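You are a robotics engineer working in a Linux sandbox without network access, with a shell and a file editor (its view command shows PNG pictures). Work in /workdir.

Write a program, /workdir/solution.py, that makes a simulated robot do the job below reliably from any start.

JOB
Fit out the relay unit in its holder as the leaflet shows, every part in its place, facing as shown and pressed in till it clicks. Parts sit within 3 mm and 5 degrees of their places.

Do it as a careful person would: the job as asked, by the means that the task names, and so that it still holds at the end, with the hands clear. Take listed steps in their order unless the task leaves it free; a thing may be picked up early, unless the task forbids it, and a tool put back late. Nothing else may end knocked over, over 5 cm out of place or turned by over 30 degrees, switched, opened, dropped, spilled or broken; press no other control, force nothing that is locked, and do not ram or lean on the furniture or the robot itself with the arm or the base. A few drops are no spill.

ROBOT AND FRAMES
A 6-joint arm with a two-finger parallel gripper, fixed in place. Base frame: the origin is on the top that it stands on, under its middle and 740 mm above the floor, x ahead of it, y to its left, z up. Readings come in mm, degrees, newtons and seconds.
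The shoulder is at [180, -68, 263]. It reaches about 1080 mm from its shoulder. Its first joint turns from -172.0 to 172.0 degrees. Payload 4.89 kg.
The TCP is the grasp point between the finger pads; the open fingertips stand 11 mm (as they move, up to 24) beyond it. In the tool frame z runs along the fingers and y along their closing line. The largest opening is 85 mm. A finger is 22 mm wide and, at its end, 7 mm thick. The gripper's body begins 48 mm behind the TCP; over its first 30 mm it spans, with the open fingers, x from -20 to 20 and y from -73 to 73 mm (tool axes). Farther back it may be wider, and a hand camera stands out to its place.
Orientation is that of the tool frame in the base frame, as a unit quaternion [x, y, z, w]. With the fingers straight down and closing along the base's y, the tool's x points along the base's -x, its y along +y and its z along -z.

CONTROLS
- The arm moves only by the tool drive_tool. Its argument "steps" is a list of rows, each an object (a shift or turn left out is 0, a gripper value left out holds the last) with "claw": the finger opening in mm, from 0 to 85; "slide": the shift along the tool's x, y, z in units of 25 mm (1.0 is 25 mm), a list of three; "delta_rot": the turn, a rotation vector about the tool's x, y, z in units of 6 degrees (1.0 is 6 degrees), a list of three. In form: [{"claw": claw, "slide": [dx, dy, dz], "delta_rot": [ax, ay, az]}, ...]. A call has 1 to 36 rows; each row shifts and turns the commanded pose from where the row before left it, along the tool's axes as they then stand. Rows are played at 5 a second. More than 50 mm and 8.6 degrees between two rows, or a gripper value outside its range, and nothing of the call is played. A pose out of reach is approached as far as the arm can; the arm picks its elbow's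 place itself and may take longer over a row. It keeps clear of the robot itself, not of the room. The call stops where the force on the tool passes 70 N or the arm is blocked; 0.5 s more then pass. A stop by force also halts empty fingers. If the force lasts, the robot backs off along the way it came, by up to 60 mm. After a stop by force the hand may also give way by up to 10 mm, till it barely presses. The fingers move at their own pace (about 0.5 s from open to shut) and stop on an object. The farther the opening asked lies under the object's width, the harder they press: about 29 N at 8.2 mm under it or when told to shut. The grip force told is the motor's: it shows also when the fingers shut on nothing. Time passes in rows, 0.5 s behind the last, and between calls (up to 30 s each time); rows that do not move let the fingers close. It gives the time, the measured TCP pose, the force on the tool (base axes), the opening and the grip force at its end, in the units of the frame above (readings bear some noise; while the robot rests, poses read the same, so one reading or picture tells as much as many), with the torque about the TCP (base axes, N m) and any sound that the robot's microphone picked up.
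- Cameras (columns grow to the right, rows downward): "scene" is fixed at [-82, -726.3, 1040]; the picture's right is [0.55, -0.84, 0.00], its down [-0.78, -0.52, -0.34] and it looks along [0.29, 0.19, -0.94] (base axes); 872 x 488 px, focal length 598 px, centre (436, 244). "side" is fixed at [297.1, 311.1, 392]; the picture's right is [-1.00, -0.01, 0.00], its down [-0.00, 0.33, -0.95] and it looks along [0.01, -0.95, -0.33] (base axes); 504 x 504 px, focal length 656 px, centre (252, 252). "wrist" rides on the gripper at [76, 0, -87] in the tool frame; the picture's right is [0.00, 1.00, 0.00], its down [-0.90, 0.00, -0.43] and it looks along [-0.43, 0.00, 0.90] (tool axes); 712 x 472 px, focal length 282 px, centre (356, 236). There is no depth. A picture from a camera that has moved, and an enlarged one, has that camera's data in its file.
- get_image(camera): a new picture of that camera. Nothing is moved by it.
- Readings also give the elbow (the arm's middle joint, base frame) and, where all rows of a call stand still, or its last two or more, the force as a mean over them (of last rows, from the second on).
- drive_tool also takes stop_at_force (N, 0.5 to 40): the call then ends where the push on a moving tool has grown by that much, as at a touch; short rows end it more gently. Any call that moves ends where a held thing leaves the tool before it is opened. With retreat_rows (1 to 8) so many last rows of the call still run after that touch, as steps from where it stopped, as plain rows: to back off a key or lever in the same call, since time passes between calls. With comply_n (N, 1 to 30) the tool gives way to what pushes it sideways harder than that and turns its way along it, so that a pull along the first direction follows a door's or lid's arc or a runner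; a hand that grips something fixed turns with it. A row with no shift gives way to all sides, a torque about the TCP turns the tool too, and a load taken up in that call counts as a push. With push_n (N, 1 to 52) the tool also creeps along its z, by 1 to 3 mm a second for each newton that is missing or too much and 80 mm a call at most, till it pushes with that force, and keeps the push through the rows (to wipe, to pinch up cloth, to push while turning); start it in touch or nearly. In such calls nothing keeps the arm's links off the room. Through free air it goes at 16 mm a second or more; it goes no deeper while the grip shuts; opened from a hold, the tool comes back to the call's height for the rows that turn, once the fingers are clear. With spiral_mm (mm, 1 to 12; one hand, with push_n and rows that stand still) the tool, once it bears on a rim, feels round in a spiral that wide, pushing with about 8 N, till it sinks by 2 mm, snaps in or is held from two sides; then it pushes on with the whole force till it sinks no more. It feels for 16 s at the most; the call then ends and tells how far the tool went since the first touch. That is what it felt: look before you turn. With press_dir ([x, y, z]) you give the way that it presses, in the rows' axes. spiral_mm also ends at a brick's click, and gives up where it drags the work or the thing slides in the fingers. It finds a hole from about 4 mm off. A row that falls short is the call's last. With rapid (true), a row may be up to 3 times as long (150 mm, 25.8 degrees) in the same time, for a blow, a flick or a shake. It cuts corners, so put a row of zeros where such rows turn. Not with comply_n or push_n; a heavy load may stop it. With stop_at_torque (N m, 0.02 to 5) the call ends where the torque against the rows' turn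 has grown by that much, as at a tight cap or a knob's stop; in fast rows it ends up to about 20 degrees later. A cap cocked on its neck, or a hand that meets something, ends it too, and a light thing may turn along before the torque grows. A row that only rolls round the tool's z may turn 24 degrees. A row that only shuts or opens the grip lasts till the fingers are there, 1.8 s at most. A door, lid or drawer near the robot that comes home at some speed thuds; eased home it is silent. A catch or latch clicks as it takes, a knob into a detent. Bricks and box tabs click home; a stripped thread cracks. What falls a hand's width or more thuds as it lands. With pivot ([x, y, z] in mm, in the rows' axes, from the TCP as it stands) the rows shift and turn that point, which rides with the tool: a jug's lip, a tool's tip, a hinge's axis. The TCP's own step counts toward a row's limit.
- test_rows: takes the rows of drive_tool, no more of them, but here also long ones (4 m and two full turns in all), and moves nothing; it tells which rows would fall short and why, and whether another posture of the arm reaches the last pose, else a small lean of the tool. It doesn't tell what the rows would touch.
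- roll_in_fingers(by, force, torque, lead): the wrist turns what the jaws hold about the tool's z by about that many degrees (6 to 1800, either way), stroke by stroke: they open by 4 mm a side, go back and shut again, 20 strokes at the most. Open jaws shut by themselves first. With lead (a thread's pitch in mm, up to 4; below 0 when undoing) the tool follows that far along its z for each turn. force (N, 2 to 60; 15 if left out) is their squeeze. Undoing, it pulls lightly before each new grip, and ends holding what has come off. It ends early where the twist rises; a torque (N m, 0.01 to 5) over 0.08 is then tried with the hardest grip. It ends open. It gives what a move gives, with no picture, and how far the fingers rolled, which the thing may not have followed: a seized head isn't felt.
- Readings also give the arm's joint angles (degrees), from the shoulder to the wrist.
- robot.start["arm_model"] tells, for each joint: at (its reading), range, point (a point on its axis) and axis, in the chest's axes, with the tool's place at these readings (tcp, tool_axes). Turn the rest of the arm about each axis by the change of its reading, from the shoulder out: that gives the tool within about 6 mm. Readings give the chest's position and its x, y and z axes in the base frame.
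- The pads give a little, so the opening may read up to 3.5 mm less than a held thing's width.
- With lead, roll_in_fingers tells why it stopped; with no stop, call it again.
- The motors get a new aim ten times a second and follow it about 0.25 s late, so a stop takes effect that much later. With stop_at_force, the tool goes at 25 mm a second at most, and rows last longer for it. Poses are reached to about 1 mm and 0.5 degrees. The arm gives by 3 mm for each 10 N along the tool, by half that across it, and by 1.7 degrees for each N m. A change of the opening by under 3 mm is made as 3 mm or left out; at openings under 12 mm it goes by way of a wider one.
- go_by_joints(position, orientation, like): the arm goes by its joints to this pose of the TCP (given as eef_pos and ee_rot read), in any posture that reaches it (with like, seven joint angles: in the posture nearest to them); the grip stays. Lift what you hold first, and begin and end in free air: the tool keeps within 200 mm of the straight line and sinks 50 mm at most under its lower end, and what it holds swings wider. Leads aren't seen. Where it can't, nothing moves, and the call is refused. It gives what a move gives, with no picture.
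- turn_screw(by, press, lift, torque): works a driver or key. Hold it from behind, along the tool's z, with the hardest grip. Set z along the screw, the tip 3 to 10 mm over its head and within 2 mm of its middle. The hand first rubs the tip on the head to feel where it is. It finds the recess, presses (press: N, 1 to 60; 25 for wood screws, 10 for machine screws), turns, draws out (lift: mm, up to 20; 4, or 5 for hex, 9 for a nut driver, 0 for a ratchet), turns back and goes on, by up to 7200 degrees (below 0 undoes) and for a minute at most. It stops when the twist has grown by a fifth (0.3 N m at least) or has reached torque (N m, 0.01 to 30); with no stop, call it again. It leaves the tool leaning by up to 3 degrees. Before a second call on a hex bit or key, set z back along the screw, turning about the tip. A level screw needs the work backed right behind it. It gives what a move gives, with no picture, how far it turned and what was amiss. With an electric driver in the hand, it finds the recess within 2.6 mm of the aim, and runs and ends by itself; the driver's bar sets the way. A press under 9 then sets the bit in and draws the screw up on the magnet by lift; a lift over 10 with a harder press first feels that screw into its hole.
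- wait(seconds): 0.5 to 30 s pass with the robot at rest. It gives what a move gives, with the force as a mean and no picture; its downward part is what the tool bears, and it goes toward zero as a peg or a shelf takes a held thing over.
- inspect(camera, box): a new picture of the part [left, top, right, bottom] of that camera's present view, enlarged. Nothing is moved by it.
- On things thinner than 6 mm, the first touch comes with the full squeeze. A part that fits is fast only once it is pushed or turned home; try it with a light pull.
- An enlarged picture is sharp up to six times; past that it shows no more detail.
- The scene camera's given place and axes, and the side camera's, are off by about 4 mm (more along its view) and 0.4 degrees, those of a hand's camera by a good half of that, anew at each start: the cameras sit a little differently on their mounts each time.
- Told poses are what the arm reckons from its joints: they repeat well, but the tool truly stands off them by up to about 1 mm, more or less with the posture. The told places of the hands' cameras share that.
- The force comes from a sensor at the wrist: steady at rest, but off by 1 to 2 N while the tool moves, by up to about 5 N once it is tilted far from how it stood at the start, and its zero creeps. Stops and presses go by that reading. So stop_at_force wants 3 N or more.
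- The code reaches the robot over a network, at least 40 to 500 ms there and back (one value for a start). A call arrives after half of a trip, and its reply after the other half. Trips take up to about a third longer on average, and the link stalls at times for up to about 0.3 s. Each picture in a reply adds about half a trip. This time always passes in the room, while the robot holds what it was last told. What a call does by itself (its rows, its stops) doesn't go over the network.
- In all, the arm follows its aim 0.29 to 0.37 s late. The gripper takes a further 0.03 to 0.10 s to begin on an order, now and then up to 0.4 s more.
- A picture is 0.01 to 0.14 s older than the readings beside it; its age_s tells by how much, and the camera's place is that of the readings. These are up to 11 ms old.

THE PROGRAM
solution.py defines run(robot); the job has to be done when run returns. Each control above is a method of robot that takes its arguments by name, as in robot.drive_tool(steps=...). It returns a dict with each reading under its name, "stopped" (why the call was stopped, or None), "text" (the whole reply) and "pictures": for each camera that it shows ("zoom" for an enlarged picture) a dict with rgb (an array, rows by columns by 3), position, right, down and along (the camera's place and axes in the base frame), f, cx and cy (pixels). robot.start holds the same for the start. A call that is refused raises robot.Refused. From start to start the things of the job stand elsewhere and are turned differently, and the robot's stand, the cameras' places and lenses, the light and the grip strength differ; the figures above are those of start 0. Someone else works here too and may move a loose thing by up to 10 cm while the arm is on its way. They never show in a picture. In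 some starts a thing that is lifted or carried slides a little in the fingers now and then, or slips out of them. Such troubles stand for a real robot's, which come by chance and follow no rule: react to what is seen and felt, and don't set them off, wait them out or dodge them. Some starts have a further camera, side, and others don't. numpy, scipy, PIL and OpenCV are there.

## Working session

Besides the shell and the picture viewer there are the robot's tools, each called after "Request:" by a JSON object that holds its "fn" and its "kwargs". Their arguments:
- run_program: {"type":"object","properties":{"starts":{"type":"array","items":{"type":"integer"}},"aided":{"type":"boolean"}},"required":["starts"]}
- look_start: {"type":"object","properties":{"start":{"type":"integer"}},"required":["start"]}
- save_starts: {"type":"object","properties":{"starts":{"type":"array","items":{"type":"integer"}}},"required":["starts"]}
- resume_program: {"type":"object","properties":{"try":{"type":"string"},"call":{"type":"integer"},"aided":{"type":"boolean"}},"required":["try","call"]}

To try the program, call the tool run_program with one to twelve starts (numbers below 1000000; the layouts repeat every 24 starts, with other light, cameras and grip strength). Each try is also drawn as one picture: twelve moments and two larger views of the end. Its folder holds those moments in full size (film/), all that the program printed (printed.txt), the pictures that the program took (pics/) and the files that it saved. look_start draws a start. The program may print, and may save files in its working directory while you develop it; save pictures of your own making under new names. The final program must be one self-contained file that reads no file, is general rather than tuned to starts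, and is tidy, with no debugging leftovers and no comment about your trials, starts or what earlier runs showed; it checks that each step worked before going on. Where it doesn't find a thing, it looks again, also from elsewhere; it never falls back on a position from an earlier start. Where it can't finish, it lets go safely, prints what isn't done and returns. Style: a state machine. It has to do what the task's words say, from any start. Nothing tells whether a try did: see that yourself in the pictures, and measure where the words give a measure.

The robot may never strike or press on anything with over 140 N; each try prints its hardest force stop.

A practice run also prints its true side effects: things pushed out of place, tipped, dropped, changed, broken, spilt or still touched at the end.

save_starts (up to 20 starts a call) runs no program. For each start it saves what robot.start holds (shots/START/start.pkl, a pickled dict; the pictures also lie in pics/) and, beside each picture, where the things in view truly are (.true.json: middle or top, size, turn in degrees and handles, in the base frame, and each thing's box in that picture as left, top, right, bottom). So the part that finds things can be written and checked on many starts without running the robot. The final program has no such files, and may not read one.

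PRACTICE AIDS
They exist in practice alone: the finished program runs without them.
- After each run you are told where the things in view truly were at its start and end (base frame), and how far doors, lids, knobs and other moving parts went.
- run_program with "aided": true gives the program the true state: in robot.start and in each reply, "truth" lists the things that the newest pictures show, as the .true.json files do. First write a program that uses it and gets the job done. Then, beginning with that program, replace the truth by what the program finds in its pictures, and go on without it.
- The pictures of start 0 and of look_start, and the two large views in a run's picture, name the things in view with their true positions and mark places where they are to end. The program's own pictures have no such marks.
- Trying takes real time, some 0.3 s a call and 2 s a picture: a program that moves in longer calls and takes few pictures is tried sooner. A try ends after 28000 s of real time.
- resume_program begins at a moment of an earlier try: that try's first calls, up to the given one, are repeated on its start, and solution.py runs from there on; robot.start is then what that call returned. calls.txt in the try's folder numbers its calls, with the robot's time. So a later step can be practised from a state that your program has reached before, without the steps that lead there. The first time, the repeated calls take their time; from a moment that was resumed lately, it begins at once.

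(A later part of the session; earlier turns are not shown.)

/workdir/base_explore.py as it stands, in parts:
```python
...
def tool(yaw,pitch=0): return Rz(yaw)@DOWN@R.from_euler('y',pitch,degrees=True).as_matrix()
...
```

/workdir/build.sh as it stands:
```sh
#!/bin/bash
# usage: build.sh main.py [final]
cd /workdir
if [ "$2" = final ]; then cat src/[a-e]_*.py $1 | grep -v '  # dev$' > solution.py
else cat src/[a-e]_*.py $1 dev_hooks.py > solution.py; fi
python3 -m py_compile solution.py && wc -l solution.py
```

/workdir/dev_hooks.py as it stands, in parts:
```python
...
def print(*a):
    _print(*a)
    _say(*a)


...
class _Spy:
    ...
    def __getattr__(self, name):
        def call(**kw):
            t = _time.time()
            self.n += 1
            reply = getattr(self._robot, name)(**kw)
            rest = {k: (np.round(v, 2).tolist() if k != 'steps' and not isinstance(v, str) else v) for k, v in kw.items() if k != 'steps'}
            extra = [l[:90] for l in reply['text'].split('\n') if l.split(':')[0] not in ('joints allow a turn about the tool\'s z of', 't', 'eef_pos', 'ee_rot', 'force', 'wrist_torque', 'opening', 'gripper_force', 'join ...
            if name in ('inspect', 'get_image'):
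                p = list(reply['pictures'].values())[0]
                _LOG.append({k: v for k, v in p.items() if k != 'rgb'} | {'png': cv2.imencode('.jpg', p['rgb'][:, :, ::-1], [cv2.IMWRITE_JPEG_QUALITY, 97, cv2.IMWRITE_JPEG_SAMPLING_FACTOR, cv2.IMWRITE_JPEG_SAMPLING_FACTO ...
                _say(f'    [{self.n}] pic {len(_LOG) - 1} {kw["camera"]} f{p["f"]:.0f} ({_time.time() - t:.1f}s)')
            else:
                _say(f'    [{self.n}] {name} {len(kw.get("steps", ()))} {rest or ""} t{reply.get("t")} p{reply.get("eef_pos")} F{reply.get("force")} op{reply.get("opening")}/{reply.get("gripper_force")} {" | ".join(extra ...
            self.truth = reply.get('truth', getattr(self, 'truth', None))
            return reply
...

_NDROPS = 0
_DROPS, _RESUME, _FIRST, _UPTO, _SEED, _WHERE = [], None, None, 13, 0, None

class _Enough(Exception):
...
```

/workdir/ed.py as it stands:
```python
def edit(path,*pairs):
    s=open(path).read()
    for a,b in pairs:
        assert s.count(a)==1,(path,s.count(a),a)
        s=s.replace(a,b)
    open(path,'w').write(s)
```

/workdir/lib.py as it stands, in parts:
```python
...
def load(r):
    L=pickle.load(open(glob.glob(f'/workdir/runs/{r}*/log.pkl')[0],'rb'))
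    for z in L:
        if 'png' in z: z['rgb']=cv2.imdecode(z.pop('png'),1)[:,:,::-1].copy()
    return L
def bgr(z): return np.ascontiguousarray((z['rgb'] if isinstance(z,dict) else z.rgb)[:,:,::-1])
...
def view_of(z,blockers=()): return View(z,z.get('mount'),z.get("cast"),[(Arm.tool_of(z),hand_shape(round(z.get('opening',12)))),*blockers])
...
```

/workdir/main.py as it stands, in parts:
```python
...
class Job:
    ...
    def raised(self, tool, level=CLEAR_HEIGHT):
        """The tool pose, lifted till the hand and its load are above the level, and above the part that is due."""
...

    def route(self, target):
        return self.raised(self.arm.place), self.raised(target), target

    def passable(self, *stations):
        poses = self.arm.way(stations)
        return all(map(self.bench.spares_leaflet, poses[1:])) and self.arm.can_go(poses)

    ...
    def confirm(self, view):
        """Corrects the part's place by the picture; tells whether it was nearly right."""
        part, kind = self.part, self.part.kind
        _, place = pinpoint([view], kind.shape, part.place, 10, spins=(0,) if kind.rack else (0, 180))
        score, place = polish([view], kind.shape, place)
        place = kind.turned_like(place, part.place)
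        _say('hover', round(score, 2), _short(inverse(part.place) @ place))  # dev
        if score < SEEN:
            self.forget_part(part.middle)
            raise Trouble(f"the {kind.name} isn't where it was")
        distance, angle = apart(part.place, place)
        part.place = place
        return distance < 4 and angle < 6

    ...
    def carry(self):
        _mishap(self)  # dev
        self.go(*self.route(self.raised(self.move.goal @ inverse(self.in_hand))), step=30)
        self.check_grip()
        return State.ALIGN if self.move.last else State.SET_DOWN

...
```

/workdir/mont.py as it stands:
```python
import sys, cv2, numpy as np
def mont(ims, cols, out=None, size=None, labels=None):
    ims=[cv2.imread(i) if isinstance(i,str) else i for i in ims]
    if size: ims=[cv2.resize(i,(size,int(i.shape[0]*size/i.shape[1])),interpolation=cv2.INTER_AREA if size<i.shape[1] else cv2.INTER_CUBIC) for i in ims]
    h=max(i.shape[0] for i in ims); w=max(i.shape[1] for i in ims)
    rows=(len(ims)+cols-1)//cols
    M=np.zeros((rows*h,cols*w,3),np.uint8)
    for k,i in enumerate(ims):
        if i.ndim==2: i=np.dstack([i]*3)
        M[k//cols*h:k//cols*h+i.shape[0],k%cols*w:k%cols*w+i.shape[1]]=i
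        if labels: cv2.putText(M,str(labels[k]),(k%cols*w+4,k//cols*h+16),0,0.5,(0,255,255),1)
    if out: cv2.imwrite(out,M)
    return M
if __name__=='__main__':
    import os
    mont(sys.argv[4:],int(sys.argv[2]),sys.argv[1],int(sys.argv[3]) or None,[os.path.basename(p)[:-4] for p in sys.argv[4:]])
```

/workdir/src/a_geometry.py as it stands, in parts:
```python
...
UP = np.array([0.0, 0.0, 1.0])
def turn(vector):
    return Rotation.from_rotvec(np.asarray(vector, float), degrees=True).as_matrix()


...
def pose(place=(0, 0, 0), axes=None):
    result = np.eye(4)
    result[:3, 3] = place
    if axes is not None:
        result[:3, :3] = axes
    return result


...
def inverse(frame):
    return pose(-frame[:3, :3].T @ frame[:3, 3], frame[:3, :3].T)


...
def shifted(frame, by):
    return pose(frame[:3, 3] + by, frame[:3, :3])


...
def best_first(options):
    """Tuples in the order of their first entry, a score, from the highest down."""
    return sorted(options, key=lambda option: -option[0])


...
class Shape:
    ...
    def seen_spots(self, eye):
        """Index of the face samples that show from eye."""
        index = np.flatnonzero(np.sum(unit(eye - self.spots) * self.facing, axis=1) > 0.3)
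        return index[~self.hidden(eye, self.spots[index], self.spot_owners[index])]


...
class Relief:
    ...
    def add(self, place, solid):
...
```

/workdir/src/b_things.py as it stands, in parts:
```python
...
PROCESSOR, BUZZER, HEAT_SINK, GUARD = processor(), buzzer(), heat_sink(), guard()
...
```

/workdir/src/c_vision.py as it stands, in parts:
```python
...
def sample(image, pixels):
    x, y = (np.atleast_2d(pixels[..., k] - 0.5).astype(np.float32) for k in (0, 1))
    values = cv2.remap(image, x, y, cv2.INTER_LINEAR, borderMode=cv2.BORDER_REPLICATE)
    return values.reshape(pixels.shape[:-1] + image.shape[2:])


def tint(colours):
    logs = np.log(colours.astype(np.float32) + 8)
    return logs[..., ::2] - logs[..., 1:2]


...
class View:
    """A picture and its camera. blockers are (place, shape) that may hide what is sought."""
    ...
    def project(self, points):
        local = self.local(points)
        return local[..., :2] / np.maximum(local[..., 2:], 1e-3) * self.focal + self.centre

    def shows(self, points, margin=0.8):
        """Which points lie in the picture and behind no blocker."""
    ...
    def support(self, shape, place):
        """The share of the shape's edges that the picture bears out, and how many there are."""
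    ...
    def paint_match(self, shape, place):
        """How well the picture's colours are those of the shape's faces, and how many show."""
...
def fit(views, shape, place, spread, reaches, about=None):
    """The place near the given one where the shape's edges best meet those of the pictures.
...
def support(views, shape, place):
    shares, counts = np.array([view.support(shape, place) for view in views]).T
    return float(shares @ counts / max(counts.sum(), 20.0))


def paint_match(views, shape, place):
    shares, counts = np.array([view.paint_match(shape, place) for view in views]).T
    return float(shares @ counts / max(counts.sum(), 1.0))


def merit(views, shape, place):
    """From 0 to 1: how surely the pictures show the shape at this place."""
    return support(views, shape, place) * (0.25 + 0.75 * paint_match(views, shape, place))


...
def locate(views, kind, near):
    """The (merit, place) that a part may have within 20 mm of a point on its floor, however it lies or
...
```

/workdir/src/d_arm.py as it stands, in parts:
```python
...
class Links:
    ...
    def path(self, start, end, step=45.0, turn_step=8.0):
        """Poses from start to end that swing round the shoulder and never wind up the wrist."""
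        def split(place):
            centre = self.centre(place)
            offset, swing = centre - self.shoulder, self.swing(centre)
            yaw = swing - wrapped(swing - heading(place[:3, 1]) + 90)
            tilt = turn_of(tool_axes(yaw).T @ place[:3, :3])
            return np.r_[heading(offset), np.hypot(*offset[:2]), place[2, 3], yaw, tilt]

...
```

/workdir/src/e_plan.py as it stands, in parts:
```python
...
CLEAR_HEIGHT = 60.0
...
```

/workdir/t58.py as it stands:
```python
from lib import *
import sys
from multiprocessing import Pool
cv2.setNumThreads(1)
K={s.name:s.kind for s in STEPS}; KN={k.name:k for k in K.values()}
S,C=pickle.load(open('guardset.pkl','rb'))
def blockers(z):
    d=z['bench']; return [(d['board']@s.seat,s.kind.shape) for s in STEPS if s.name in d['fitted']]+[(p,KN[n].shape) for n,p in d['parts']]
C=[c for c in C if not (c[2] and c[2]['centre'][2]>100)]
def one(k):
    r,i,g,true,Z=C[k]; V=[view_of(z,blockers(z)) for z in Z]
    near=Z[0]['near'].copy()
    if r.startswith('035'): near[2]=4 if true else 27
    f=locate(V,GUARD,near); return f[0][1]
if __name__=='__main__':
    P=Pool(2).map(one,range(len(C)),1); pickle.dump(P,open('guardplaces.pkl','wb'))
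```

```bash
cd /workdir; for r in 104 108 114; do echo == $r; awk '/MISHAP/{f=1} f' runs/037_start$r/trace.txt | grep -v 'test_rows\|^search\|^plan\|^board\|^>> \(RECOVER\|CHOOSE\|APPR\|GRASP\)\| pic ' | grep -v '^    \[[0-9]*\] drive_tool.*[0-9]  (' | sed 's/  */ /g' | cut -c1-200 | head -38; done
```

```text
== 104
MISHAP [ 306.57 -419.6 80.09 -1.44 -1.74 -74.03] -2.458937920972218
Trouble in CARRY: the relay guard slipped from the fingers
>> SEARCH rails
close 0.74 [ 340.42 -361.58 10.82 -4.36 -3.52 -53.35] [ 0.09 -0.04 1. ] 4.267603409409918
grasp relay guard [ 340.42 -361.58 10.82 -4.36 -3.52 -53.35] pitch -5 0 yaw -53 w 44.8 z [-0. 0. 36.09] last True goal up [-0. 0. 1.] chain 1
hover 0.77 [0.13 0.15 0.19 0.16 0.34 0.11]
at 0.7 [ 0.33 -0.14 0.21 0.07 0.05 -0.03] tool off [ 0.12 0.32 0.28 -0.12 0.24 0. ]
>> CARRY rails
>> ALIGN rails
held 0.77 [ 0.1 0.3 -0.2] [-0.2 -0.5 -0.3]
 [141] drive_tool 5 {'stop_at_force': 8} t270.5 p[309.7, -518.8, 84.3] F[-0.2, -0.9, 1.5] op44.9/32.3 stopped in row 4: the force on the tool changed by as much as was asked; the commanded pos (3.7s)
>> TURN_OVER rails
 [144] drive_tool 9 {'stop_at_force': 3} t278.6 p[341.4, -357.5, 47.4] F[-0.1, -0.5, 0.5] op44.9/32.8 stopped in row 9: the force on the tool changed by as much as was asked; the commanded pos (2.6s)
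>> FIND_ROOM rails
clutter 0.2947348
grasp relay guard [ 340.08 -359.16 43.74 157.39 -79. 4.84] pitch -5 0 yaw -53 w 44.8 z [-0. 0. -3.49] last False goal up [ 0. -0. -1.] chain 3
hover 0.77 [-0.3 -0.69 -0.09 0.06 -0.06 0.04]
at 0.71 [ 0.42 0.04 0.06 0.05 -0.06 0.04] tool off [ 0.34 -0.42 -0.23 0.15 -0.1 0.24]
>> CARRY rails
>> SET_DOWN rails
held 0.79 [-0. -0.4 0.4] [0.4 0. 0.2]
 [162] drive_tool 9 {'stop_at_force': 3} t309.5 p[101.8, -550.1, 37.6] F[0.2, -0.8, 0.4] op44.9/32.8 stopped in row 9: the force on the tool changed by as much as was asked; the commanded pos (2.5s)
down [-0.07 -0.03 -0.88 -0.12 -0.55 0.02]
grasp relay guard [ 101.32 -551.12 32.54 -179.98 -0.07 -0.1 ] pitch 60 -30 yaw 0 w 44.8 z [ 64.27 0. -10.41] last False goal up [ 1. -0. -0.] chain 2
hover 0.77 [-1.42 0.02 -0.1 0.22 0.09 0.17]
at 0.7 [-0.14 0.08 -0.19 0.02 0.04 0.07] tool off [ 0.18 -0.4 -0.11 -0.1 0.43 0.07]
>> CARRY rails
>> SET_DOWN rails
held 0.8 [ 0.3 -0.2 0.2] [-0. 0.1 -0.2]
down [-0.36 -0.11 0.26 -0.27 0.04 -0.02]
grasp relay guard [ 112.8 -539.6 66.21 35.21 -84.98 35.22] pitch -30 60 yaw 45 w 44.8 z [64.27 0. 43.01] last True goal up [-0. 0. 1.] chain 1
hover 0.85 [ -0.3 0.38 32.8 179.01 0.02 0.07]
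grasp relay guard [ 89.36 -562.55 65.88 -101.35 -41.06 -101.57] pitch -30 60 yaw -136 w 44.8 z [64.27 0. 43.01] last True goal up [-0. 0. 1.] chain 1
hover 0.76 [ 0.27 -0.01 0.4 -0.05 -0.43 0.06]
at 0.74 [-0.09 0.21 0.21 0.24 -0.19 -0.04] tool off [ 0.13 0.03 -0.01 -0.03 0.5 0.64]
>> CARRY rails
 [189] drive_tool 20 t374.0 p[312.0, -558.6, 130.1] F[0.1, -1.0, -1.4] op0.0/25.2 stopped in row 15: the held thing left the tool; the commanded pose is now the measured on (5.1s)
Trouble in CARRY: stopped in row 15: the held thing left the tool; the commanded pose is now the measured one
== 108
MISHAP [446.48 333.06 85.02 -1.86 11. 14.23] 10.992910674300724
Trouble in CARRY: the relay guard slipped from the fingers
>> SEARCH rails
close 0.54 [ 421.03 393.41 0.39 -0.21 -1.32 -167.19] [0. 0.02 1. ] -0.22853804467464212
grasp relay guard [421.03 393.41 0.39 -0.9 0.14 12.81] pitch 0 0 yaw 13 w 44.8 z [-0. 0. 36.09] last True goal up [0. 0. 1.] chain 1
hover 0.63 [-0.49 -0.08 -0.06 0.29 -0.17 -0.01]
at 0.56 [ 0.42 0.02 -0.25 -0. 0.27 -0.15] tool off [ 1.12 0.45 -0.52 -0.02 -0.28 -0.16]
>> CARRY rails
>> ALIGN rails
held 0.66 [ 0.2 0.3 -0.2] [-0.3 0.4 -0.1]
 [140] drive_tool 5 {'stop_at_force': 8} t264.1 p[518.0, 309.5, 85.0] F[0.1, 0.8, 1.1] op44.7/29.7 stopped in row 5: the force on the tool changed by as much as was asked; the commanded pos (3.7s)
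>> TURN_OVER rails
 [143] drive_tool 10 {'stop_at_force': 3} t271.7 p[419.8, 392.1, 37.3] F[-0.3, 0.2, 0.5] op44.7/29.4 stopped in row 10: the force on the tool changed by as much as was asked; the commanded po (2.5s)
>> FIND_ROOM rails
clutter 0.34533173
grasp relay guard [421.09 393.71 32.68 178.28 19.76 -0.41] pitch 0 0 yaw 13 w 44.8 z [-0. 0. -3.49] last False goal up [ 0. -0. -1.] chain 3
hover 0.59 [-0.89 0.63 -0.18 0.11 0.18 0.15]
at 0.55 [ 0.52 -0.18 0.14 -0.03 -0.18 0.12] tool off [ 0.52 0.32 -0.41 -0.3 -0.16 0.13]
>> CARRY rails
>> SET_DOWN rails
held 0.76 [ 0. 0.4 -0.2] [-0.7 0.3 0.1]
 [161] drive_tool 9 {'stop_at_force': 3} t302.7 p[549.9, 101.3, 37.7] F[0.0, 0.2, 0.0] op44.7/29.8 stopped in row 8: the force on the tool changed by as much as was asked; the commanded pos (1.8s)
down [-0.01 0.63 -1.5 -0.08 -0.05 -0.25]
grasp relay guard [ 550.08 103.02 32.42 -166.31 -68.75 -0.12] pitch 60 -30 yaw 45 w 44.8 z [ 64.27 0. -10.41] last False goal up [ 1. 0. -0.] chain 2
hover 0.73 [-0.57 0.58 0.02 -0.11 -0. -0.33]
at 0.67 [-0.17 -0.07 -0.26 0.01 0.07 -0.1 ] tool off [-0.75 0.08 -0.36 -0.11 -0.19 -0.01]
>> CARRY rails
 [172] drive_tool 31 t322.9 p[630.1, 302.0, 140.6] F[-0.8, -1.7, -1.3] op0.0/23.9 stopped in row 16: the held thing left the tool; the commanded pose is now the measured on (5.6s)
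Trouble in CARRY: stopped in row 16: the held thing left the tool; the commanded pose is now the measured one
>> SEARCH rails
close 0.32 [ 531.95 283.55 69.44 5.57 -122.43 129.63] [ 0.06 -1. 0.06] 42.83996129368995
close 0.24 [577.55 234.22 71.78 -20.35 93.37 142.35] [-0.28 0.88 0.38] 33.68867006349203
close 0.18 [654.42 312.8 105.76 -67.55 -56.83 -53.18] [ 0.95 -0.29 0.1 ] 36.211905381515905
close 0.27 [706.15 322.66 110.66 -2.4 -82.32 -1.56] [ 0.99 -0.01 0.13] 44.726947971485515
close 0.31 [694.9 433.21 83.06 -65.7 -56.65 -72.03] [ 0.98 -0.09 0.18] 16.098961230803354
close 0.28 [520.45 259.94 63.6 0.19 141.52 103.17] [-0.07 0.95 -0.3 ] 27.960570509977437
close 0.27 [391.28 288.29 22.93 -64.04 64.04 -72.53] [ 0. -0.99 0.12] 0.6740393784153866
close 0.28 [ 531.76 270.58 46.6 3.71 116.22 -136.45] [-0.04 -0.99 0.16] 21.865792279605675
== 114
MISHAP [ 323.57 -464.13 72.33 -7.69 -7.83 -87.83] -10.308179121318643
Trouble in CARRY: the relay guard slipped from the fingers
>> SEARCH rails
close 0.27 [ 277.65 -410.11 1.46 0.4 -6.95 -179.83] [-0. 0.08 1. ] -0.5641983002486892
close 0.29 [ 310.04 -405.7 3.1 4.35 0.03 0.1 ] [-0. 0.08 1. ] 1.3789519191290176
close 0.27 [ 262.65 -418.38 24.58 -79.44 -0.25 -0.03] [ 0. -0.98 0.18] 2.3302823883834236
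close 0.52 [ 424.76 -441.02 0.2 -0.26 -0.95 101. ] [ 0.01 -0.01 1. ] -0.5127730039010613
grasp relay guard [ 424.76 -441.02 0.2 0.9 -0.25 -79. ] pitch -10 -10 yaw -79 w 44.8 z [-5.39 0. 46.88] last True goal up [-0. 0. 1.] chain 1
hover 0.54 [ 0.82 -0.41 -0.04 -0.05 0.2 -0.26]
at 0.55 [-0.02 -0.2 0.13 0.03 0.02 0.03] tool off [ 0.43 -0.27 0.3 0.05 0.19 0.26]
>> CARRY rails
 [167] drive_tool 10 t397.4 p[395.7, -457.9, 107.1] F[-0.2, 0.6, 0.6] op0.0/20.7 stopped in row 6: the held thing left the tool; the commanded pose is now the measured one (1.7s)
Trouble in CARRY: stopped in row 6: the held thing left the tool; the commanded pose is now the measured one
>> SEARCH rails
close 0.51 [ 424.57 -440.04 0.02 -0.16 -0.63 100.87] [ 0. -0.01 1. ] -0.4551932504889436
grasp relay guard [ 424.57 -440.04 0.02 0.6 -0.15 -79.13] pitch -10 -10 yaw -79 w 44.8 z [-5.39 0. 46.88] last True goal up [-0. 0. 1.] chain 1
hover 0.59 [ 1.03 -0.05 -0.01 0.11 0.19 -0.04]
at 0.55 [-0.26 -0.13 0.2 0.07 0.02 0.07] tool off [ 0.41 -0.12 0.81 0.22 -0.09 0.05]
>> CARRY rails
>> ALIGN rails
held 0.68 [ 0.3 -0.3 -0.3] [ 0.6 0.6 -0. ]
 [190] drive_tool 5 {'stop_at_force': 8} t469.0 p[308.6, -512.8, 94.7] F[-0.2, -0.2, 0.9] op44.9/26.8 stopped in row 4: the force on the tool changed by as much as was asked; the commanded pos (3.4s)
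>> TURN_OVER rails
 [193] drive_tool 9 {'stop_at_force': 3} t476.8 p[421.6, -436.2, 46.9] F[-0.2, -0.2, 1.4] op44.9/26.7 stopped in row 9: the force on the tool changed by as much as was asked; the commanded pos (2.6s)
>> FIND_ROOM rails
clutter 0.39882216
grasp relay guard [ 424.2 -441.16 32.81 -138.17 114.09 -0.15] pitch -10 -10 yaw -79 w 44.8 z [ -5.39 0. -14.28] last False goal up [-0. -0. -1.] chain 3
hover 0.58 [-0.66 0.16 0.02 -0.06 -0.29 0.06]
at 0.55 [ 0.17 0.07 -0.27 -0.02 0.1 -0.12] tool off [ 0.05 0.14 -0.64 -0.26 0.34 0.38]
>> CARRY rails
>> SET_DOWN rails
held 0.66 [ 0.2 0.1 -0.3] [0.4 0.4 0. ]
 [211] drive_tool 9 {'stop_at_force': 3} t506.6 p[102.1, -544.2, 49.1] F[-0.7, -0.4, 0.8] op45.3/26.9 stopped in row 8: the force on the tool changed by as much as was asked; the commanded pos (3.6s)
down [ 0.08 -0.16 -2.19 0.08 -0.04 -0.01]
grasp relay guard [ 103.15 -548.46 32.31 -127.18 127.23 0.02] pitch 60 -30 yaw -90 w 44.8 z [ 64.27 0. -10.41] last False goal up [ 1. 0. -0.] chain 2
hover 0.54 [-0.63 -0.37 -0.39 -0.16 -0.15 0.21]
at 0.56 [ 0.06 0.11 -0.15 -0.04 0.17 0.04] tool off [ 0.03 0.9 0.07 0.14 0.22 -0.29]
>> CARRY rails
```

```bash
cd /workdir && for r in 114; do echo == $r; awk '/MISHAP/{f=1} f' runs/037_start$r/trace.txt | grep -v 'test_rows\|^search\|^plan\|^board\|^>> \| pic ' | grep -v '^    \[[0-9]*\] drive_tool.*[0-9]  (' | sed 's/  */ /g' | cut -c1-170 | tail -n +27; done; grep -B7 -A1 'left the tool' runs/037_start114/trace.txt | grep drive_tool | cut -c1-150;  awk '/left the tool/{f=1} f' runs/037_start104/trace.txt | grep '^close\|^grasp\|^seated\|^touch\|^>> T' | cut -c1-170
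```

```text
== 114
hover 0.54 [-0.63 -0.37 -0.39 -0.16 -0.15 0.21]
at 0.56 [ 0.06 0.11 -0.15 -0.04 0.17 0.04] tool off [ 0.03 0.9 0.07 0.14 0.22 -0.29]
 [222] drive_tool 17 t525.1 p[114.3, -608.1, 105.6] F[2.2, 0.6, -1.3] op0.0/21.0 stopped in row 4: the held thing left the tool; the commanded pose is now the measured on
Trouble in CARRY: stopped in row 4: the held thing left the tool; the commanded pose is now the measured one
close 0.57 [ 104.08 -554.34 -0.07 -0.29 -0.82 90.53] [ 0.01 -0.01 1. ] -0.728758345041832
grasp relay guard [ 104.08 -554.34 -0.07 0.82 -0.29 -89.46] pitch 0 0 yaw -89 w 44.8 z [-0. 0. 36.09] last True goal up [-0. 0. 1.] chain 1
hover 0.6 [ 0.59 -0.12 0. -0.31 0.26 -0.05]
at 0.54 [ 0.04 -0.37 0.15 -0.01 0. 0.23] tool off [0.43 0.91 0.18 0.11 0.29 0.5 ]
held 0.65 [-0.1 -0.1 3.6] [0.4 0.2 0.4]
 [245] drive_tool 5 {'stop_at_force': 8} t596.9 p[310.7, -518.3, 84.1] F[-0.1, 0.4, 0.9] op45.3/26.3 stopped in row 5: the force on the tool changed by as much as was ask
grasp relay guard [ 103.36 -555.31 32.68 -127.58 125.98 0.23] pitch 61 -30 yaw -89 w 44.8 z [ 64.27 0. -10.41] last False goal up [ 1. 0. -0.] chain 2
hover 0.57 [-0.8 -1.39 -0.67 -0.58 1.21 -0.15]
at 0.6 [-0.44 0.03 -0.02 0.02 0.16 0.04] tool off [ 0.37 0.2 -0.34 -0.29 -0.08 -0.02]
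held 0.76 [ 2.2 0.3 -0.9] [-0.1 2.7 -0.3]
down [-0.03 -0.38 0.11 0.36 0.04 0.38]
grasp relay guard [ 114.65 -536.98 65.98 35.21 -85.02 35.13] pitch -30 60 yaw 45 w 44.8 z [64.27 0. 43.01] last True goal up [-0. 0. 1.] chain 1
hover 0.79 [ 0. -0.61 0.99 0.44 0.01 -0.02]
at 0.75 [ 0.15 0.01 -0.18 0.18 -0.05 0.02] tool off [ 0.02 0.16 -0.07 -0.05 0.08 -0.13]
 [272] drive_tool 33 t654.1 p[92.6, -606.0, 184.8] F[0.8, 0.3, -0.3] op0.0/20.3 stopped in row 6: the held thing left the tool; the commanded pose is now the measured one
Trouble in CARRY: stopped in row 6: the held thing left the tool; the commanded pose is now the measured one
close 0.63 [ -1.75 -586.8 -0.54 0.03 -0.54 -0.2 ] [0.01 0. 1. ] -1.1682514618388713
grasp relay guard [ -1.75 -586.8 -0.54 0.03 -0.54 -0.2 ] pitch -1 0 yaw 0 w 44.8 z [-0. 0. 36.09] last True goal up [-0. 0. 1.] chain 1
hover 0.55 [ 0.46 -0.18 0.2 -0.1 0.44 -0.3 ]
at 0.53 [ 0.08 -0.06 0.24 0.05 0.14 0.35] tool off [ 0.1 0.37 -0.14 -0.11 0.12 0.26]
held 0.67 [ 0.1 0.4 -0.1] [-0.3 0.2 0. ]
 [308] drive_tool 5 {'stop_at_force': 8} t738.5 p[309.3, -519.0, 84.1] F[0.0, 0.4, 1.5] op44.9/26.4 stopped in row 4: the force on the tool changed by as much as was aske
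grasp relay guard [ -1.19 -587.03 32.51 179.98 -0.24 -0.07] pitch 60 -30 yaw 0 w 44.8 z [ 64.27 0. -10.41] last False goal up [ 1. 0. -0.] chain 2
hover 0.66 [-0.77 -0.28 -0.1 0.26 0.05 0.2 ]
at 0.66 [-0.28 -0.21 0.15 0.14 0.32 0.1 ] tool off [-0.25 -0.37 -0.3 -0.05 0.27 0.25]
held 0.78 [ 0.4 -0.3 -0. ] [0. 0.4 0. ]
down [-0.3 0.32 0. -0.05 0.14 -0.31]
grasp relay guard [ 114.65 -536.98 65.98 35.21 -85.02 35.13] pitch -30 60 yaw 45 w 44.8 z [64.27 0. 43.01] last True goal up [-0. 0. 1.] chain 1
hover 0.78 [-0.16 0.82 -0.07 -0.73 -0.02 -0.04]
at 0.76 [ 0.05 0.1 0.08 0.19 -0.04 0.04] tool off [-0.37 -0.31 -0.46 -0.08 -0.25 0.4 ]
held 0.77 [ 0.1 0. -0. ] [-0.2 -0.1 0.5]
held 0.78 [0.1 0. 0. ] [-0.2 -0. 0.5]
 [341] drive_tool 15 {'stop_at_force': 4} t811.3 p[309.6, -582.1, 70.8] F[2.1, 1.1, -1.9] op44.9/26.8 stopped in row 8: the force on the tool changed by as much as was as
touch [-0.63 0.02 8.75 -0.16 0.17 0.01]
push 15 [-0.23 -0.33 1.31 -0.34 0.57 0.02]
push 25 [-0.28 -0.13 1.39 -0.27 0.64 -0.02]
push 35 [-0.31 -0.18 1.5 -0.23 0.82 0.05]
 [345] drive_tool 5 {'push_n': 43.1, 'press_dir': [-0.87, 0.0, 0.49]} t818.5 p[309.5, -583.5, 54.3] F[1.8, 2.0, 31.5] op44.9/26.2 heard: snap (3.6s)
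push 45 [ 0.14 -0. -6.75 -0.08 1.05 -0.03]
seated 0.82 [-0.8 -0.31 0.11 -0.04 0.14 0.09]
    [163] drive_tool 4  t391.6 p[422.6, -438.3, 72.5] F[-0.9, 0.4, 0.6] op54.1/0.0  (1.7s)
    [164] drive_tool 5 {'stop_at_force': 8} t393.7 p[421.9, -438.3, 47.1] F[0.0, 0.5, 0.4] op54.1/0.1  (1.6s)
    [166] drive_tool 3  t395.6 p[421.9, -438.3, 47.2] F[-0.5, 0.0, 0.2] op44.9/26.6  (2.2s)
    [167] drive_tool 10  t397.4 p[395.7, -457.9, 107.1] F[-0.2, 0.6, 0.6] op0.0/20.7 stopped in row 6: the held thing left the tool; the commanded pos
    [218] drive_tool 4  t519.8 p[101.7, -613.7, 67.5] F[2.4, 1.3, -1.1] op54.1/0.0  (1.6s)
    [219] drive_tool 5 {'stop_at_force': 8} t521.7 p[102.9, -613.3, 43.0] F[2.6, 0.8, -1.4] op54.1/0.0  (1.2s)
    [221] drive_tool 3  t523.7 p[103.0, -613.3, 43.2] F[2.0, 0.9, -1.7] op45.3/26.9  (1.9s)
    [222] drive_tool 17  t525.1 p[114.3, -608.1, 105.6] F[2.2, 0.6, -1.3] op0.0/21.0 stopped in row 4: the held thing left the tool; the commanded pos
    [268] drive_tool 4  t648.2 p[83.3, -569.6, 155.0] F[0.7, 0.8, 0.5] op54.1/0.1  (1.4s)
    [269] drive_tool 5 {'stop_at_force': 8} t650.2 p[83.0, -570.0, 130.4] F[1.2, 0.4, 0.0] op54.1/0.1  (1.2s)
    [271] drive_tool 3  t652.2 p[82.9, -570.0, 130.6] F[0.9, 0.2, -0.1] op44.9/26.7  (1.6s)
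    [272] drive_tool 33  t654.1 p[92.6, -606.0, 184.8] F[0.8, 0.3, -0.3] op0.0/20.3 stopped in row 6: the held thing left the tool; the commanded pose
close 0.61 [ 240.26 -586.56   27.92    0.69   -0.23  -91.13] [-0.01  0.01  1.  ] 27.343409751841442
grasp relay guard [ 240.26 -586.56   27.92    0.69   -0.23  -91.13] pitch 0 0 yaw -91 w 44.8 z [-0.    0.   36.09] last True goal up [-0.  0.  1.] chain 1
>> TURN_OVER rails
grasp relay guard [ 239.87 -589.44   60.55 -125.77  128.31   -0.54] pitch 0 0 yaw -91 w 44.8 z [-0.    0.   -3.49] last False goal up [ 0. -0. -1.] chain 3
grasp relay guard [ 101.32 -551.12   32.54 -179.98   -0.07   -0.1 ] pitch 60 -30 yaw 0 w 44.8 z [ 64.27   0.   -10.41] last False goal up [ 1. -0. -0.] chain 2
grasp relay guard [ 112.8  -539.6    66.21   35.21  -84.98   35.22] pitch -30 60 yaw 45 w 44.8 z [64.27  0.   43.01] last True goal up [-0.  0.  1.] chain 1
touch [ 0.12  0.01  1.97  0.07  0.04 -0.12]
seated 0.82 [-0.07 -0.78  0.66 -0.05 -1.24  0.19]
>> TAMP rails
```

```bash
cd /workdir && PYTHONPATH=. python3 - <<'E'
from ed import edit
edit('main.py',
('''    def route(self, target):
        return self.raised(self.arm.place), self.raised(target), target
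''','''    def route(self, target):
        """Up, across and down to the target; higher where the load would dip as it turns."""
        ends = self.raised(self.arm.place), self.raised(target)
        dip = max(self.raised(tool, CLEAR_HEIGHT - 3)[2, 3] - tool[2, 3] for tool in self.arm.links.path(*ends, 90.0, 15.0))
        return *(shifted(end, dip * UP) for end in ends), target
'''),
('spins=(0,) if kind.rack else (0, 180))','spins=(0, 180) if len(kind.spins) == 1 else (0,))'))
E
cat > t55.py <<'E'
from lib import *
L=load('037_start108')
idx=[i for i,z in enumerate(L) if z.get('tag')=='close' and np.linalg.norm(z['near'][:2]-(543,276))<30]
print(idx,[L[i]['near'].round() for i in idx[::3]])
print([t for t in L[idx[0]]['truth'] if 'guard' in t['name']])
mont([bgr(L[i]) for i in [idx[0]-1]+idx[:3]],2,'v/g1.png')
pickle.dump([L[i] for i in idx],open('g108.pkl','wb'))
E
python3 t55.py
```

```text
[137, 138, 139, 196, 197, 198] [array([552., 258.,  26.]), array([542., 256.,  27.])]
[{'name': 'relay guard', 'centre': [543.0, 276.0, 49.0], 'size': [132.0, 45.0, 33.0], 'yaw': -1.0, 'tilt': 120, 'foot_top_z': [20.0, 77.0]}]
```

View /workdir/v/g1.png

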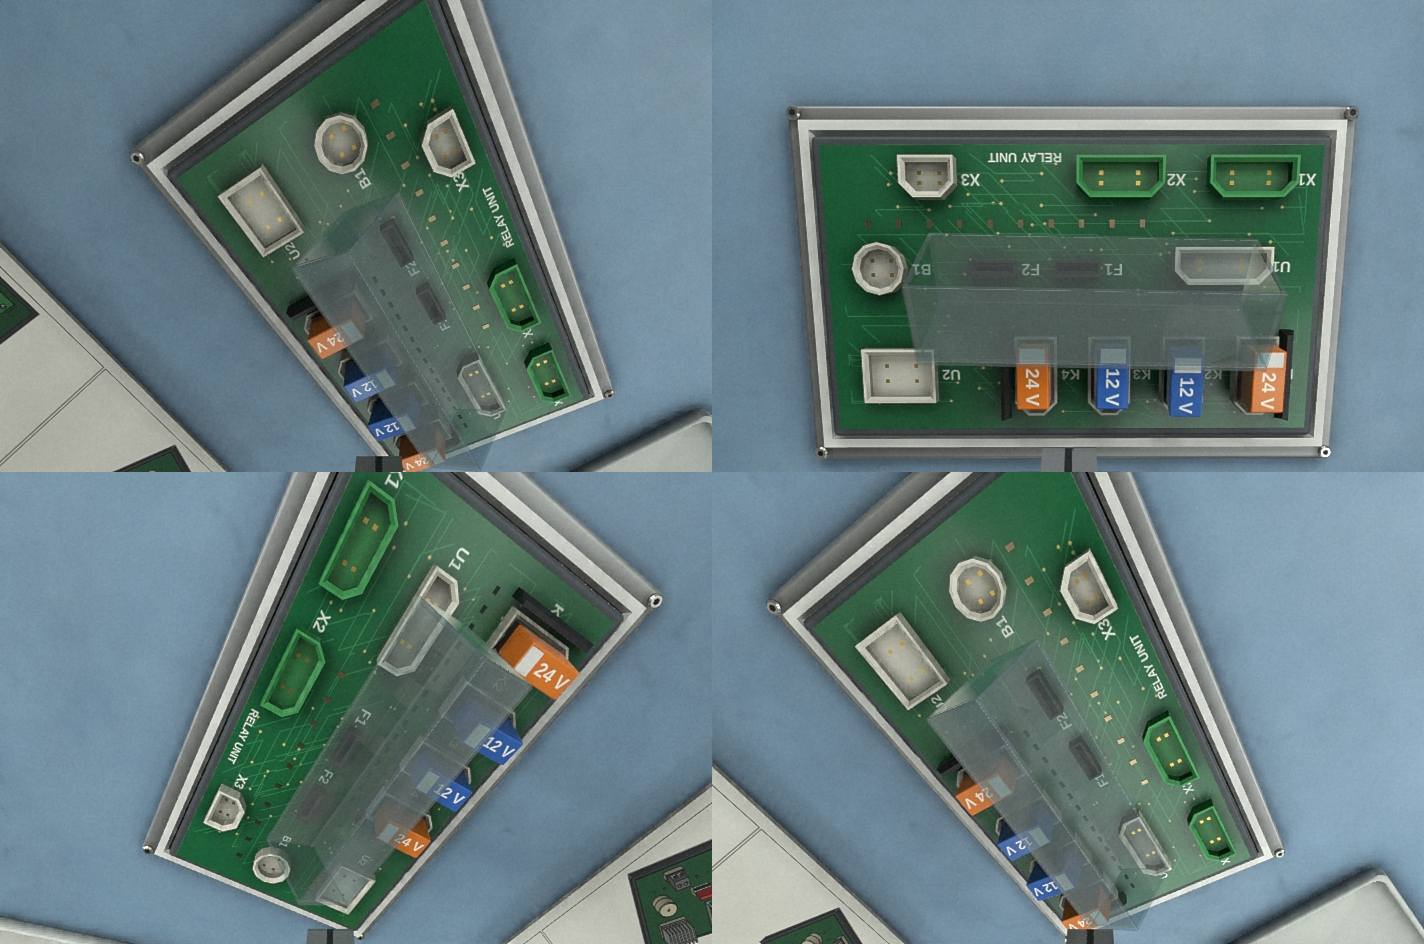

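```bash
cd /workdir && cat > t61.py <<'E'
from t58 import *
Z=pickle.load(open('g108.pkl','rb'))
sh=GUARD.shape
for k in (0,3):
    V=[view_of(z,blockers(z)) for z in Z[k:k+3]]
    best=[]
    for t in (120,-120):
        ax=turn((0,0,-1))@turn((t,0,0)); p=pose(np.array([543,276,49.])-ax@sh.middle,ax)
        p=fit(V,sh,p,(2,2,2,3,3,3),(2,1.5,1,.7,.5),pose(carry(p,sh.middle))); best.append((support(V,sh,p),p))
    s,p=best_first(best)[0]
    cols=[]
    for v in V:
        idx=sh.seen_spots(carry(inverse(p),v.eye)); idx=idx[v.shows(carry(p,sh.spots[idx]))]
        c=sample(v.rgb,v.project(carry(p,sh.spots[idx]))); cols.append(np.c_[tint(c)-v.cast,np.log(c.max(axis=1)+8.)-v.bright])
    print(s,paint_match(V,sh,p),merit(V,sh,p),np.percentile(np.concatenate(cols),[10,30,50,70,90],axis=0).T.round(2).tolist())
    for m,q in locate(V,GUARD,Z[k]['near'])[:2]: print(m,carry(q,sh.middle),q[2,:3])
E
python3 t61.py
```

```text
0.5104499657298853 0.8488089855836363 0.4525683796342608 [[-0.24, -0.16, -0.12, -0.09, -0.04], [-0.1, -0.05, -0.01, 0.01, 0.04], [-0.68, -0.59, -0.54, -0.47, -0.31]]
0.4203304934935331 [545.9  277.39  49.38] [-0.   -0.02  1.  ]
0.4198989105725573 [545.42 277.68  48.14] [-0.   -0.21  0.98]
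0.5277001426412972 0.8415647098599132 0.46499539873654283 [[-0.24, -0.15, -0.12, -0.09, -0.04], [-0.11, -0.05, -0.02, 0.01, 0.04], [-0.71, -0.61, -0.56, -0.48, -0.3]]
0.48009011261750073 [543.27 277.13  49.56] [-0.   -0.01  1.  ]
0.47994768655368525 [543.24 277.14  49.54] [0.01 0.01 1.  ]
```

```bash
cd /workdir && PYTHONPATH=. python3 - <<'E'
from ed import edit
edit('dev_hooks.py',
('''            self.n += 1
''','''            self.n += 1
            if self.n > _MAXCALLS:
                raise _Enough()
'''),
('_NDROPS = 0\n','_NDROPS, _MAXCALLS = 0, 10000\n'))
E
./build.sh main.py && echo "_DROPS=['rails']; _FIRST=['K1','K2','K3','K4','rails']; _UPTO=5; _SEED=12; _MAXCALLS=300" >> solution.py
```

```text
2038 solution.py
```

Request:
{"fn": "run_program", "kwargs": {"starts": [108,104,117,122], "aided": true}}

```text
start 108: the program ran to its end; ended at 448 s after 223 calls; force stops 0; side effects: none; picture: runs/038_start108/film.png
truly, at the start (base frame, mm): power relay middle [321.0, 182.0, 18.0], turned 18.0 degrees; power relay middle [233.0, 163.0, 18.0], turned 2.0 degrees; power relay middle [306.0, 251.0, 18.0], turned 26.0 degrees; power relay middle [218.0, 231.0, 18.0], turned 7.0 degrees; blade fuse middle [853.0, 156.0, 17.0], turned 12.0 degrees; blade fuse middle [902.0, 166.0, 17.0], turned 12.0 degrees; terminal block middle [822.0, 209.0, 16.0], turned 20.0 degrees; terminal block middle [910.0, 227.0, 16.0], turned 6.0 degrees; supply block middle [810.0, 263.0, 16.0], turned 4.0 degrees; processor module middle [894.0, 280.0, 13.0], turned 17.0 degrees; heat sink middle [800.0, 314.0, 17.0], turned 24.0 degrees; buzzer middle [883.0, 331.0, 14.0], turned 12.0 degrees; relay guard middle [246.0, 316.0, 21.0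], turned 14.0 degrees; relay unit middle [550.0, 273.0, 18.0], turned 0.0 degrees
truly, at the end (base frame, mm): power relay middle [471.0, 309.0, 34.0], turned 0.0 degrees; power relay middle [535.0, 309.0, 34.0], turned 0.0 degrees; power relay middle [503.0, 309.0, 34.0], turned 0.0 degrees; power relay middle [567.0, 309.0, 34.0], turned 0.0 degrees; blade fuse middle [853.0, 156.0, 17.0], turned 12.0 degrees; blade fuse middle [902.0, 166.0, 17.0], turned 12.0 degrees; terminal block middle [822.0, 209.0, 16.0], turned 20.0 degrees; terminal block middle [910.0, 227.0, 16.0], turned 6.0 degrees; supply block middle [810.0, 263.0, 16.0], turned 4.0 degrees; processor module middle [894.0, 280.0, 13.0], turned 17.0 degrees; heat sink middle [800.0, 314.0, 17.0], turned 24.0 degrees; buzzer middle [883.0, 331.0, 14.0], turned 12.0 degrees; relay guard middle [519.0, 309.0, 36.0], turned 0.0 degrees; relay unit middle [551.0, 273.0, 18.0], turned 0.0 degrees; leaflet middle [606.0, 544.0, 133.0], turned -4.0 degrees; relay kit tray middle [261.0, 246.0, 6.0], turned 12.0 degrees
Trouble in CARRY: the relay guard slipped from the fingers
Trouble in APPROACH: the relay guard isn't where it was

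start 104: the program ran to its end; ended at 386 s after 201 calls; force stops 0; side effects: none; picture: runs/038_start104/film.png
truly, at the start (base frame, mm): power relay middle [184.0, -360.0, 18.0], turned -70.0 degrees; power relay middle [163.0, -272.0, 18.0], turned -86.0 degrees; power relay middle [252.0, -343.0, 18.0], turned -62.0 degrees; power relay middle [231.0, -256.0, 18.0], turned -81.0 degrees; blade fuse middle [145.0, -806.0, 17.0], turned -90.0 degrees; blade fuse middle [145.0, -856.0, 17.0], turned -90.0 degrees; terminal block middle [203.0, -786.0, 16.0], turned -82.0 degrees; terminal block middle [203.0, -876.0, 16.0], turned -96.0 degrees; supply block middle [258.0, -786.0, 16.0], turned -98.0 degrees; processor module middle [258.0, -871.0, 13.0], turned -85.0 degrees; heat sink middle [310.0, -786.0, 17.0], turned -78.0 degrees; buzzer middle [310.0, -871.0, 14.0], turned -90.0 degrees; relay guard middle [316.0, -281.0, 21.0], turned -74.0 degrees; relay unit middle [273.0, -550.0, 18.0], turned -90.0 degrees
truly, at the end (base frame, mm): power relay middle [309.0, -470.0, 34.0], turned -90.0 degrees; power relay middle [309.0, -534.0, 34.0], turned -89.0 degrees; power relay middle [309.0, -502.0, 34.0], turned -89.0 degrees; power relay middle [309.0, -566.0, 34.0], turned -90.0 degrees; blade fuse middle [145.0, -806.0, 17.0], turned -90.0 degrees; blade fuse middle [145.0, -856.0, 17.0], turned -90.0 degrees; terminal block middle [203.0, -786.0, 16.0], turned -82.0 degrees; terminal block middle [203.0, -876.0, 16.0], turned -96.0 degrees; supply block middle [258.0, -786.0, 16.0], turned -98.0 degrees; processor module middle [258.0, -871.0, 13.0], turned -85.0 degrees; heat sink middle [310.0, -786.0, 17.0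], turned -78.0 degrees; buzzer middle [310.0, -871.0, 14.0], turned -90.0 degrees; relay guard middle [309.0, -518.0, 36.0], turned -90.0 degrees; relay unit middle [273.0, -550.0, 18.0], turned -90.0 degrees; leaflet middle [564.0, -575.0, 133.0], turned -92.0 degrees; small parts tray middle [225.0, -831.0, 6.0], turned -90.0 degrees
Trouble in CARRY: the relay guard slipped from the fingers

start 117: the program ran to its end; ended at 270 s after 150 calls; force stops 0; side effects: none; picture: runs/038_start117/film.png
truly, at the start (base frame, mm): power relay middle [167.0, -288.0, 18.0], turned -96.0 degrees; power relay middle [186.0, -200.0, 18.0], turned -112.0 degrees; power relay middle [236.0, -302.0, 18.0], turned -88.0 degrees; power relay middle [255.0, -214.0, 18.0], turned -107.0 degrees; blade fuse middle [208.0, -785.0, 17.0], turned -112.0 degrees; blade fuse middle [189.0, -831.0, 17.0], turned -112.0 degrees; terminal block middle [269.0, -789.0, 16.0], turned -104.0 degrees; terminal block middle [235.0, -872.0, 16.0], turned -118.0 degrees; supply block middle [320.0, -810.0, 16.0], turned -120.0 degrees; processor module middle [287.0, -888.0, 13.0], turned -107.0 degrees; heat sink middle [368.0, -829.0, 17.0], turned -100.0 degrees; buzzer middle [335.0, -908.0, 14.0], turned -112.0 degrees; relay guard middle [321.0, -275.0, 21.0], turned -100.0 degrees; fuse stand middle [198.0, -808.0, 9.0], turned -112.0 degrees
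truly, at the end (base frame, mm): power relay middle [310.0, -469.0, 34.0], turned -90.0 degrees; power relay middle [310.0, -533.0, 34.0], turned -90.0 degrees; power relay middle [310.0, -501.0, 34.0], turned -90.0 degrees; power relay middle [310.0, -565.0, 34.0], turned -90.0 degrees; blade fuse middle [208.0, -785.0, 17.0], turned -112.0 degrees; blade fuse middle [189.0, -831.0, 17.0], turned -112.0 degrees; terminal block middle [269.0, -789.0, 16.0], turned -104.0 degrees; terminal block middle [235.0, -872.0, 16.0], turned -118.0 degrees; supply block middle [320.0, -810.0, 16.0], turned -120.0 degrees; processor module middle [287.0, -888.0, 13.0], turned -107.0 degrees; heat sink middle [368.0, -829.0, 17.0], turned -100.0 degrees; buzzer middle [335.0, -908.0, 14.0], turned -112.0 degrees; relay guard middle [310.0, -517.0, 36.0], turned -90.0 degrees; relay unit middle [274.0, -549.0, 18.0], turned -90.0 degrees; leaflet middle [561.0, -496.0, 133.0], turned -83.0 degrees; relay kit tray middle [250.0, -259.0, 6.0], turned -102.0 degrees
Trouble in CARRY: the relay guard slipped from the fingers

start 122: the program ran to its end; ended at 392 s after 194 calls; force stops 0; side effects: none; picture: runs/038_start122/film.png
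truly, at the start (base frame, mm): power relay middle [188.0, -313.0, 18.0], turned -99.0 degrees; power relay middle [210.0, -226.0, 18.0], turned -115.0 degrees; power relay middle [255.0, -331.0, 18.0], turned -91.0 degrees; power relay middle [278.0, -244.0, 18.0], turned -110.0 degrees; blade fuse middle [216.0, -837.0, 17.0], turned -85.0 degrees; blade fuse middle [220.0, -887.0, 17.0], turned -85.0 degrees; terminal block middle [272.0, -812.0, 16.0], turned -77.0 degrees; terminal block middle [279.0, -902.0, 16.0], turned -91.0 degrees; supply block middle [327.0, -807.0, 16.0], turned -93.0 degrees; processor module middle [334.0, -892.0, 13.0], turned -80.0 degrees; heat sink middle [378.0, -803.0, 17.0], turned -73.0 degrees; buzzer middle [386.0, -888.0, 14.0], turned -85.0 degrees; relay guard middle [341.0, -307.0, 21.0], turned -103.0 degrees; relay unit middle [273.0, -550.0, 18.0], turned -90.0 degrees; relay kit tray middle [271.0, -288.0, 6.0], turned -105.0 degrees
truly, at the end (base frame, mm): power relay middle [309.0, -470.0, 34.0], turned -90.0 degrees; power relay middle [309.0, -534.0, 34.0], turned -90.0 degrees; power relay middle [309.0, -502.0, 34.0], turned -90.0 degrees; power relay middle [309.0, -566.0, 34.0], turned -90.0 degrees; blade fuse middle [216.0, -837.0, 17.0], turned -85.0 degrees; blade fuse middle [220.0, -887.0, 17.0], turned -85.0 degrees; terminal block middle [272.0, -812.0, 16.0], turned -77.0 degrees; terminal block middle [279.0, -902.0, 16.0], turned -91.0 degrees; supply block middle [327.0, -807.0, 16.0], turned -93.0 degrees; processor module middle [334.0, -892.0, 13.0], turned -80.0 degrees; heat sink middle [378.0, -803.0, 17.0], turned -73.0 degrees; buzzer middle [386.0, -888.0, 14.0], turned -85.0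 degrees; relay guard middle [309.0, -518.0, 36.0], turned -90.0 degrees; relay unit middle [273.0, -550.0, 18.0], turned -90.0 degrees; relay kit tray middle [272.0, -288.0, 6.0], turned -105.0 degrees; leaflet middle [560.0, -600.0, 133.0], turned -87.0 degrees
Trouble in CARRY: the relay guard slipped from the fingers
```

```bash
cd /workdir && mkdir -p old/v38 && cp main.py src/*.py old/v38/ && cat > t62.py <<'E'
from lib import *
ims=[];lab=[];seen=set()
for r in sorted(glob.glob('runs/0[23]*'))[::-1]:
    n=int(r.split('start')[1])
    if n%24 in seen: continue
    try: L=load(r.split('/')[1]+'/../'+r.split('/')[1])
    except Exception: continue
    ov=[z for z in L if z.get('tag')=='over']; b=[z['bench'] for z in L if 'bench' in z]
    if not ov or not b: continue
    v=View(ov[-1]); lf=b[0]['leaflet']
    quad=carry(lf,[(-215,62,130),(215,62,130),(215,0,0),(-215,0,0)])
    quad=carry(lf,[(-215,110,240),(215,110,240),(215,0,0),(-215,0,0)])
    H=cv2.getPerspectiveTransform(v.project(quad).astype(np.float32),np.float32([(0,0),(430,0),(430,260),(0,260)]))
    ims.append(cv2.warpPerspective(bgr(ov[-1]),H,(430,260))[100:]); lab.append(n); seen.add(n%24)
print(len(ims),sorted(seen))
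mont(ims,4,'v/g1.png',labels=lab)
E
python3 t62.py
```

```text
24 [0, 1, 2, 3, 4, 5, 6, 7, 8, 9, 10, 11, 12, 13, 14, 15, 16, 17, 18, 19, 20, 21, 22, 23]
```

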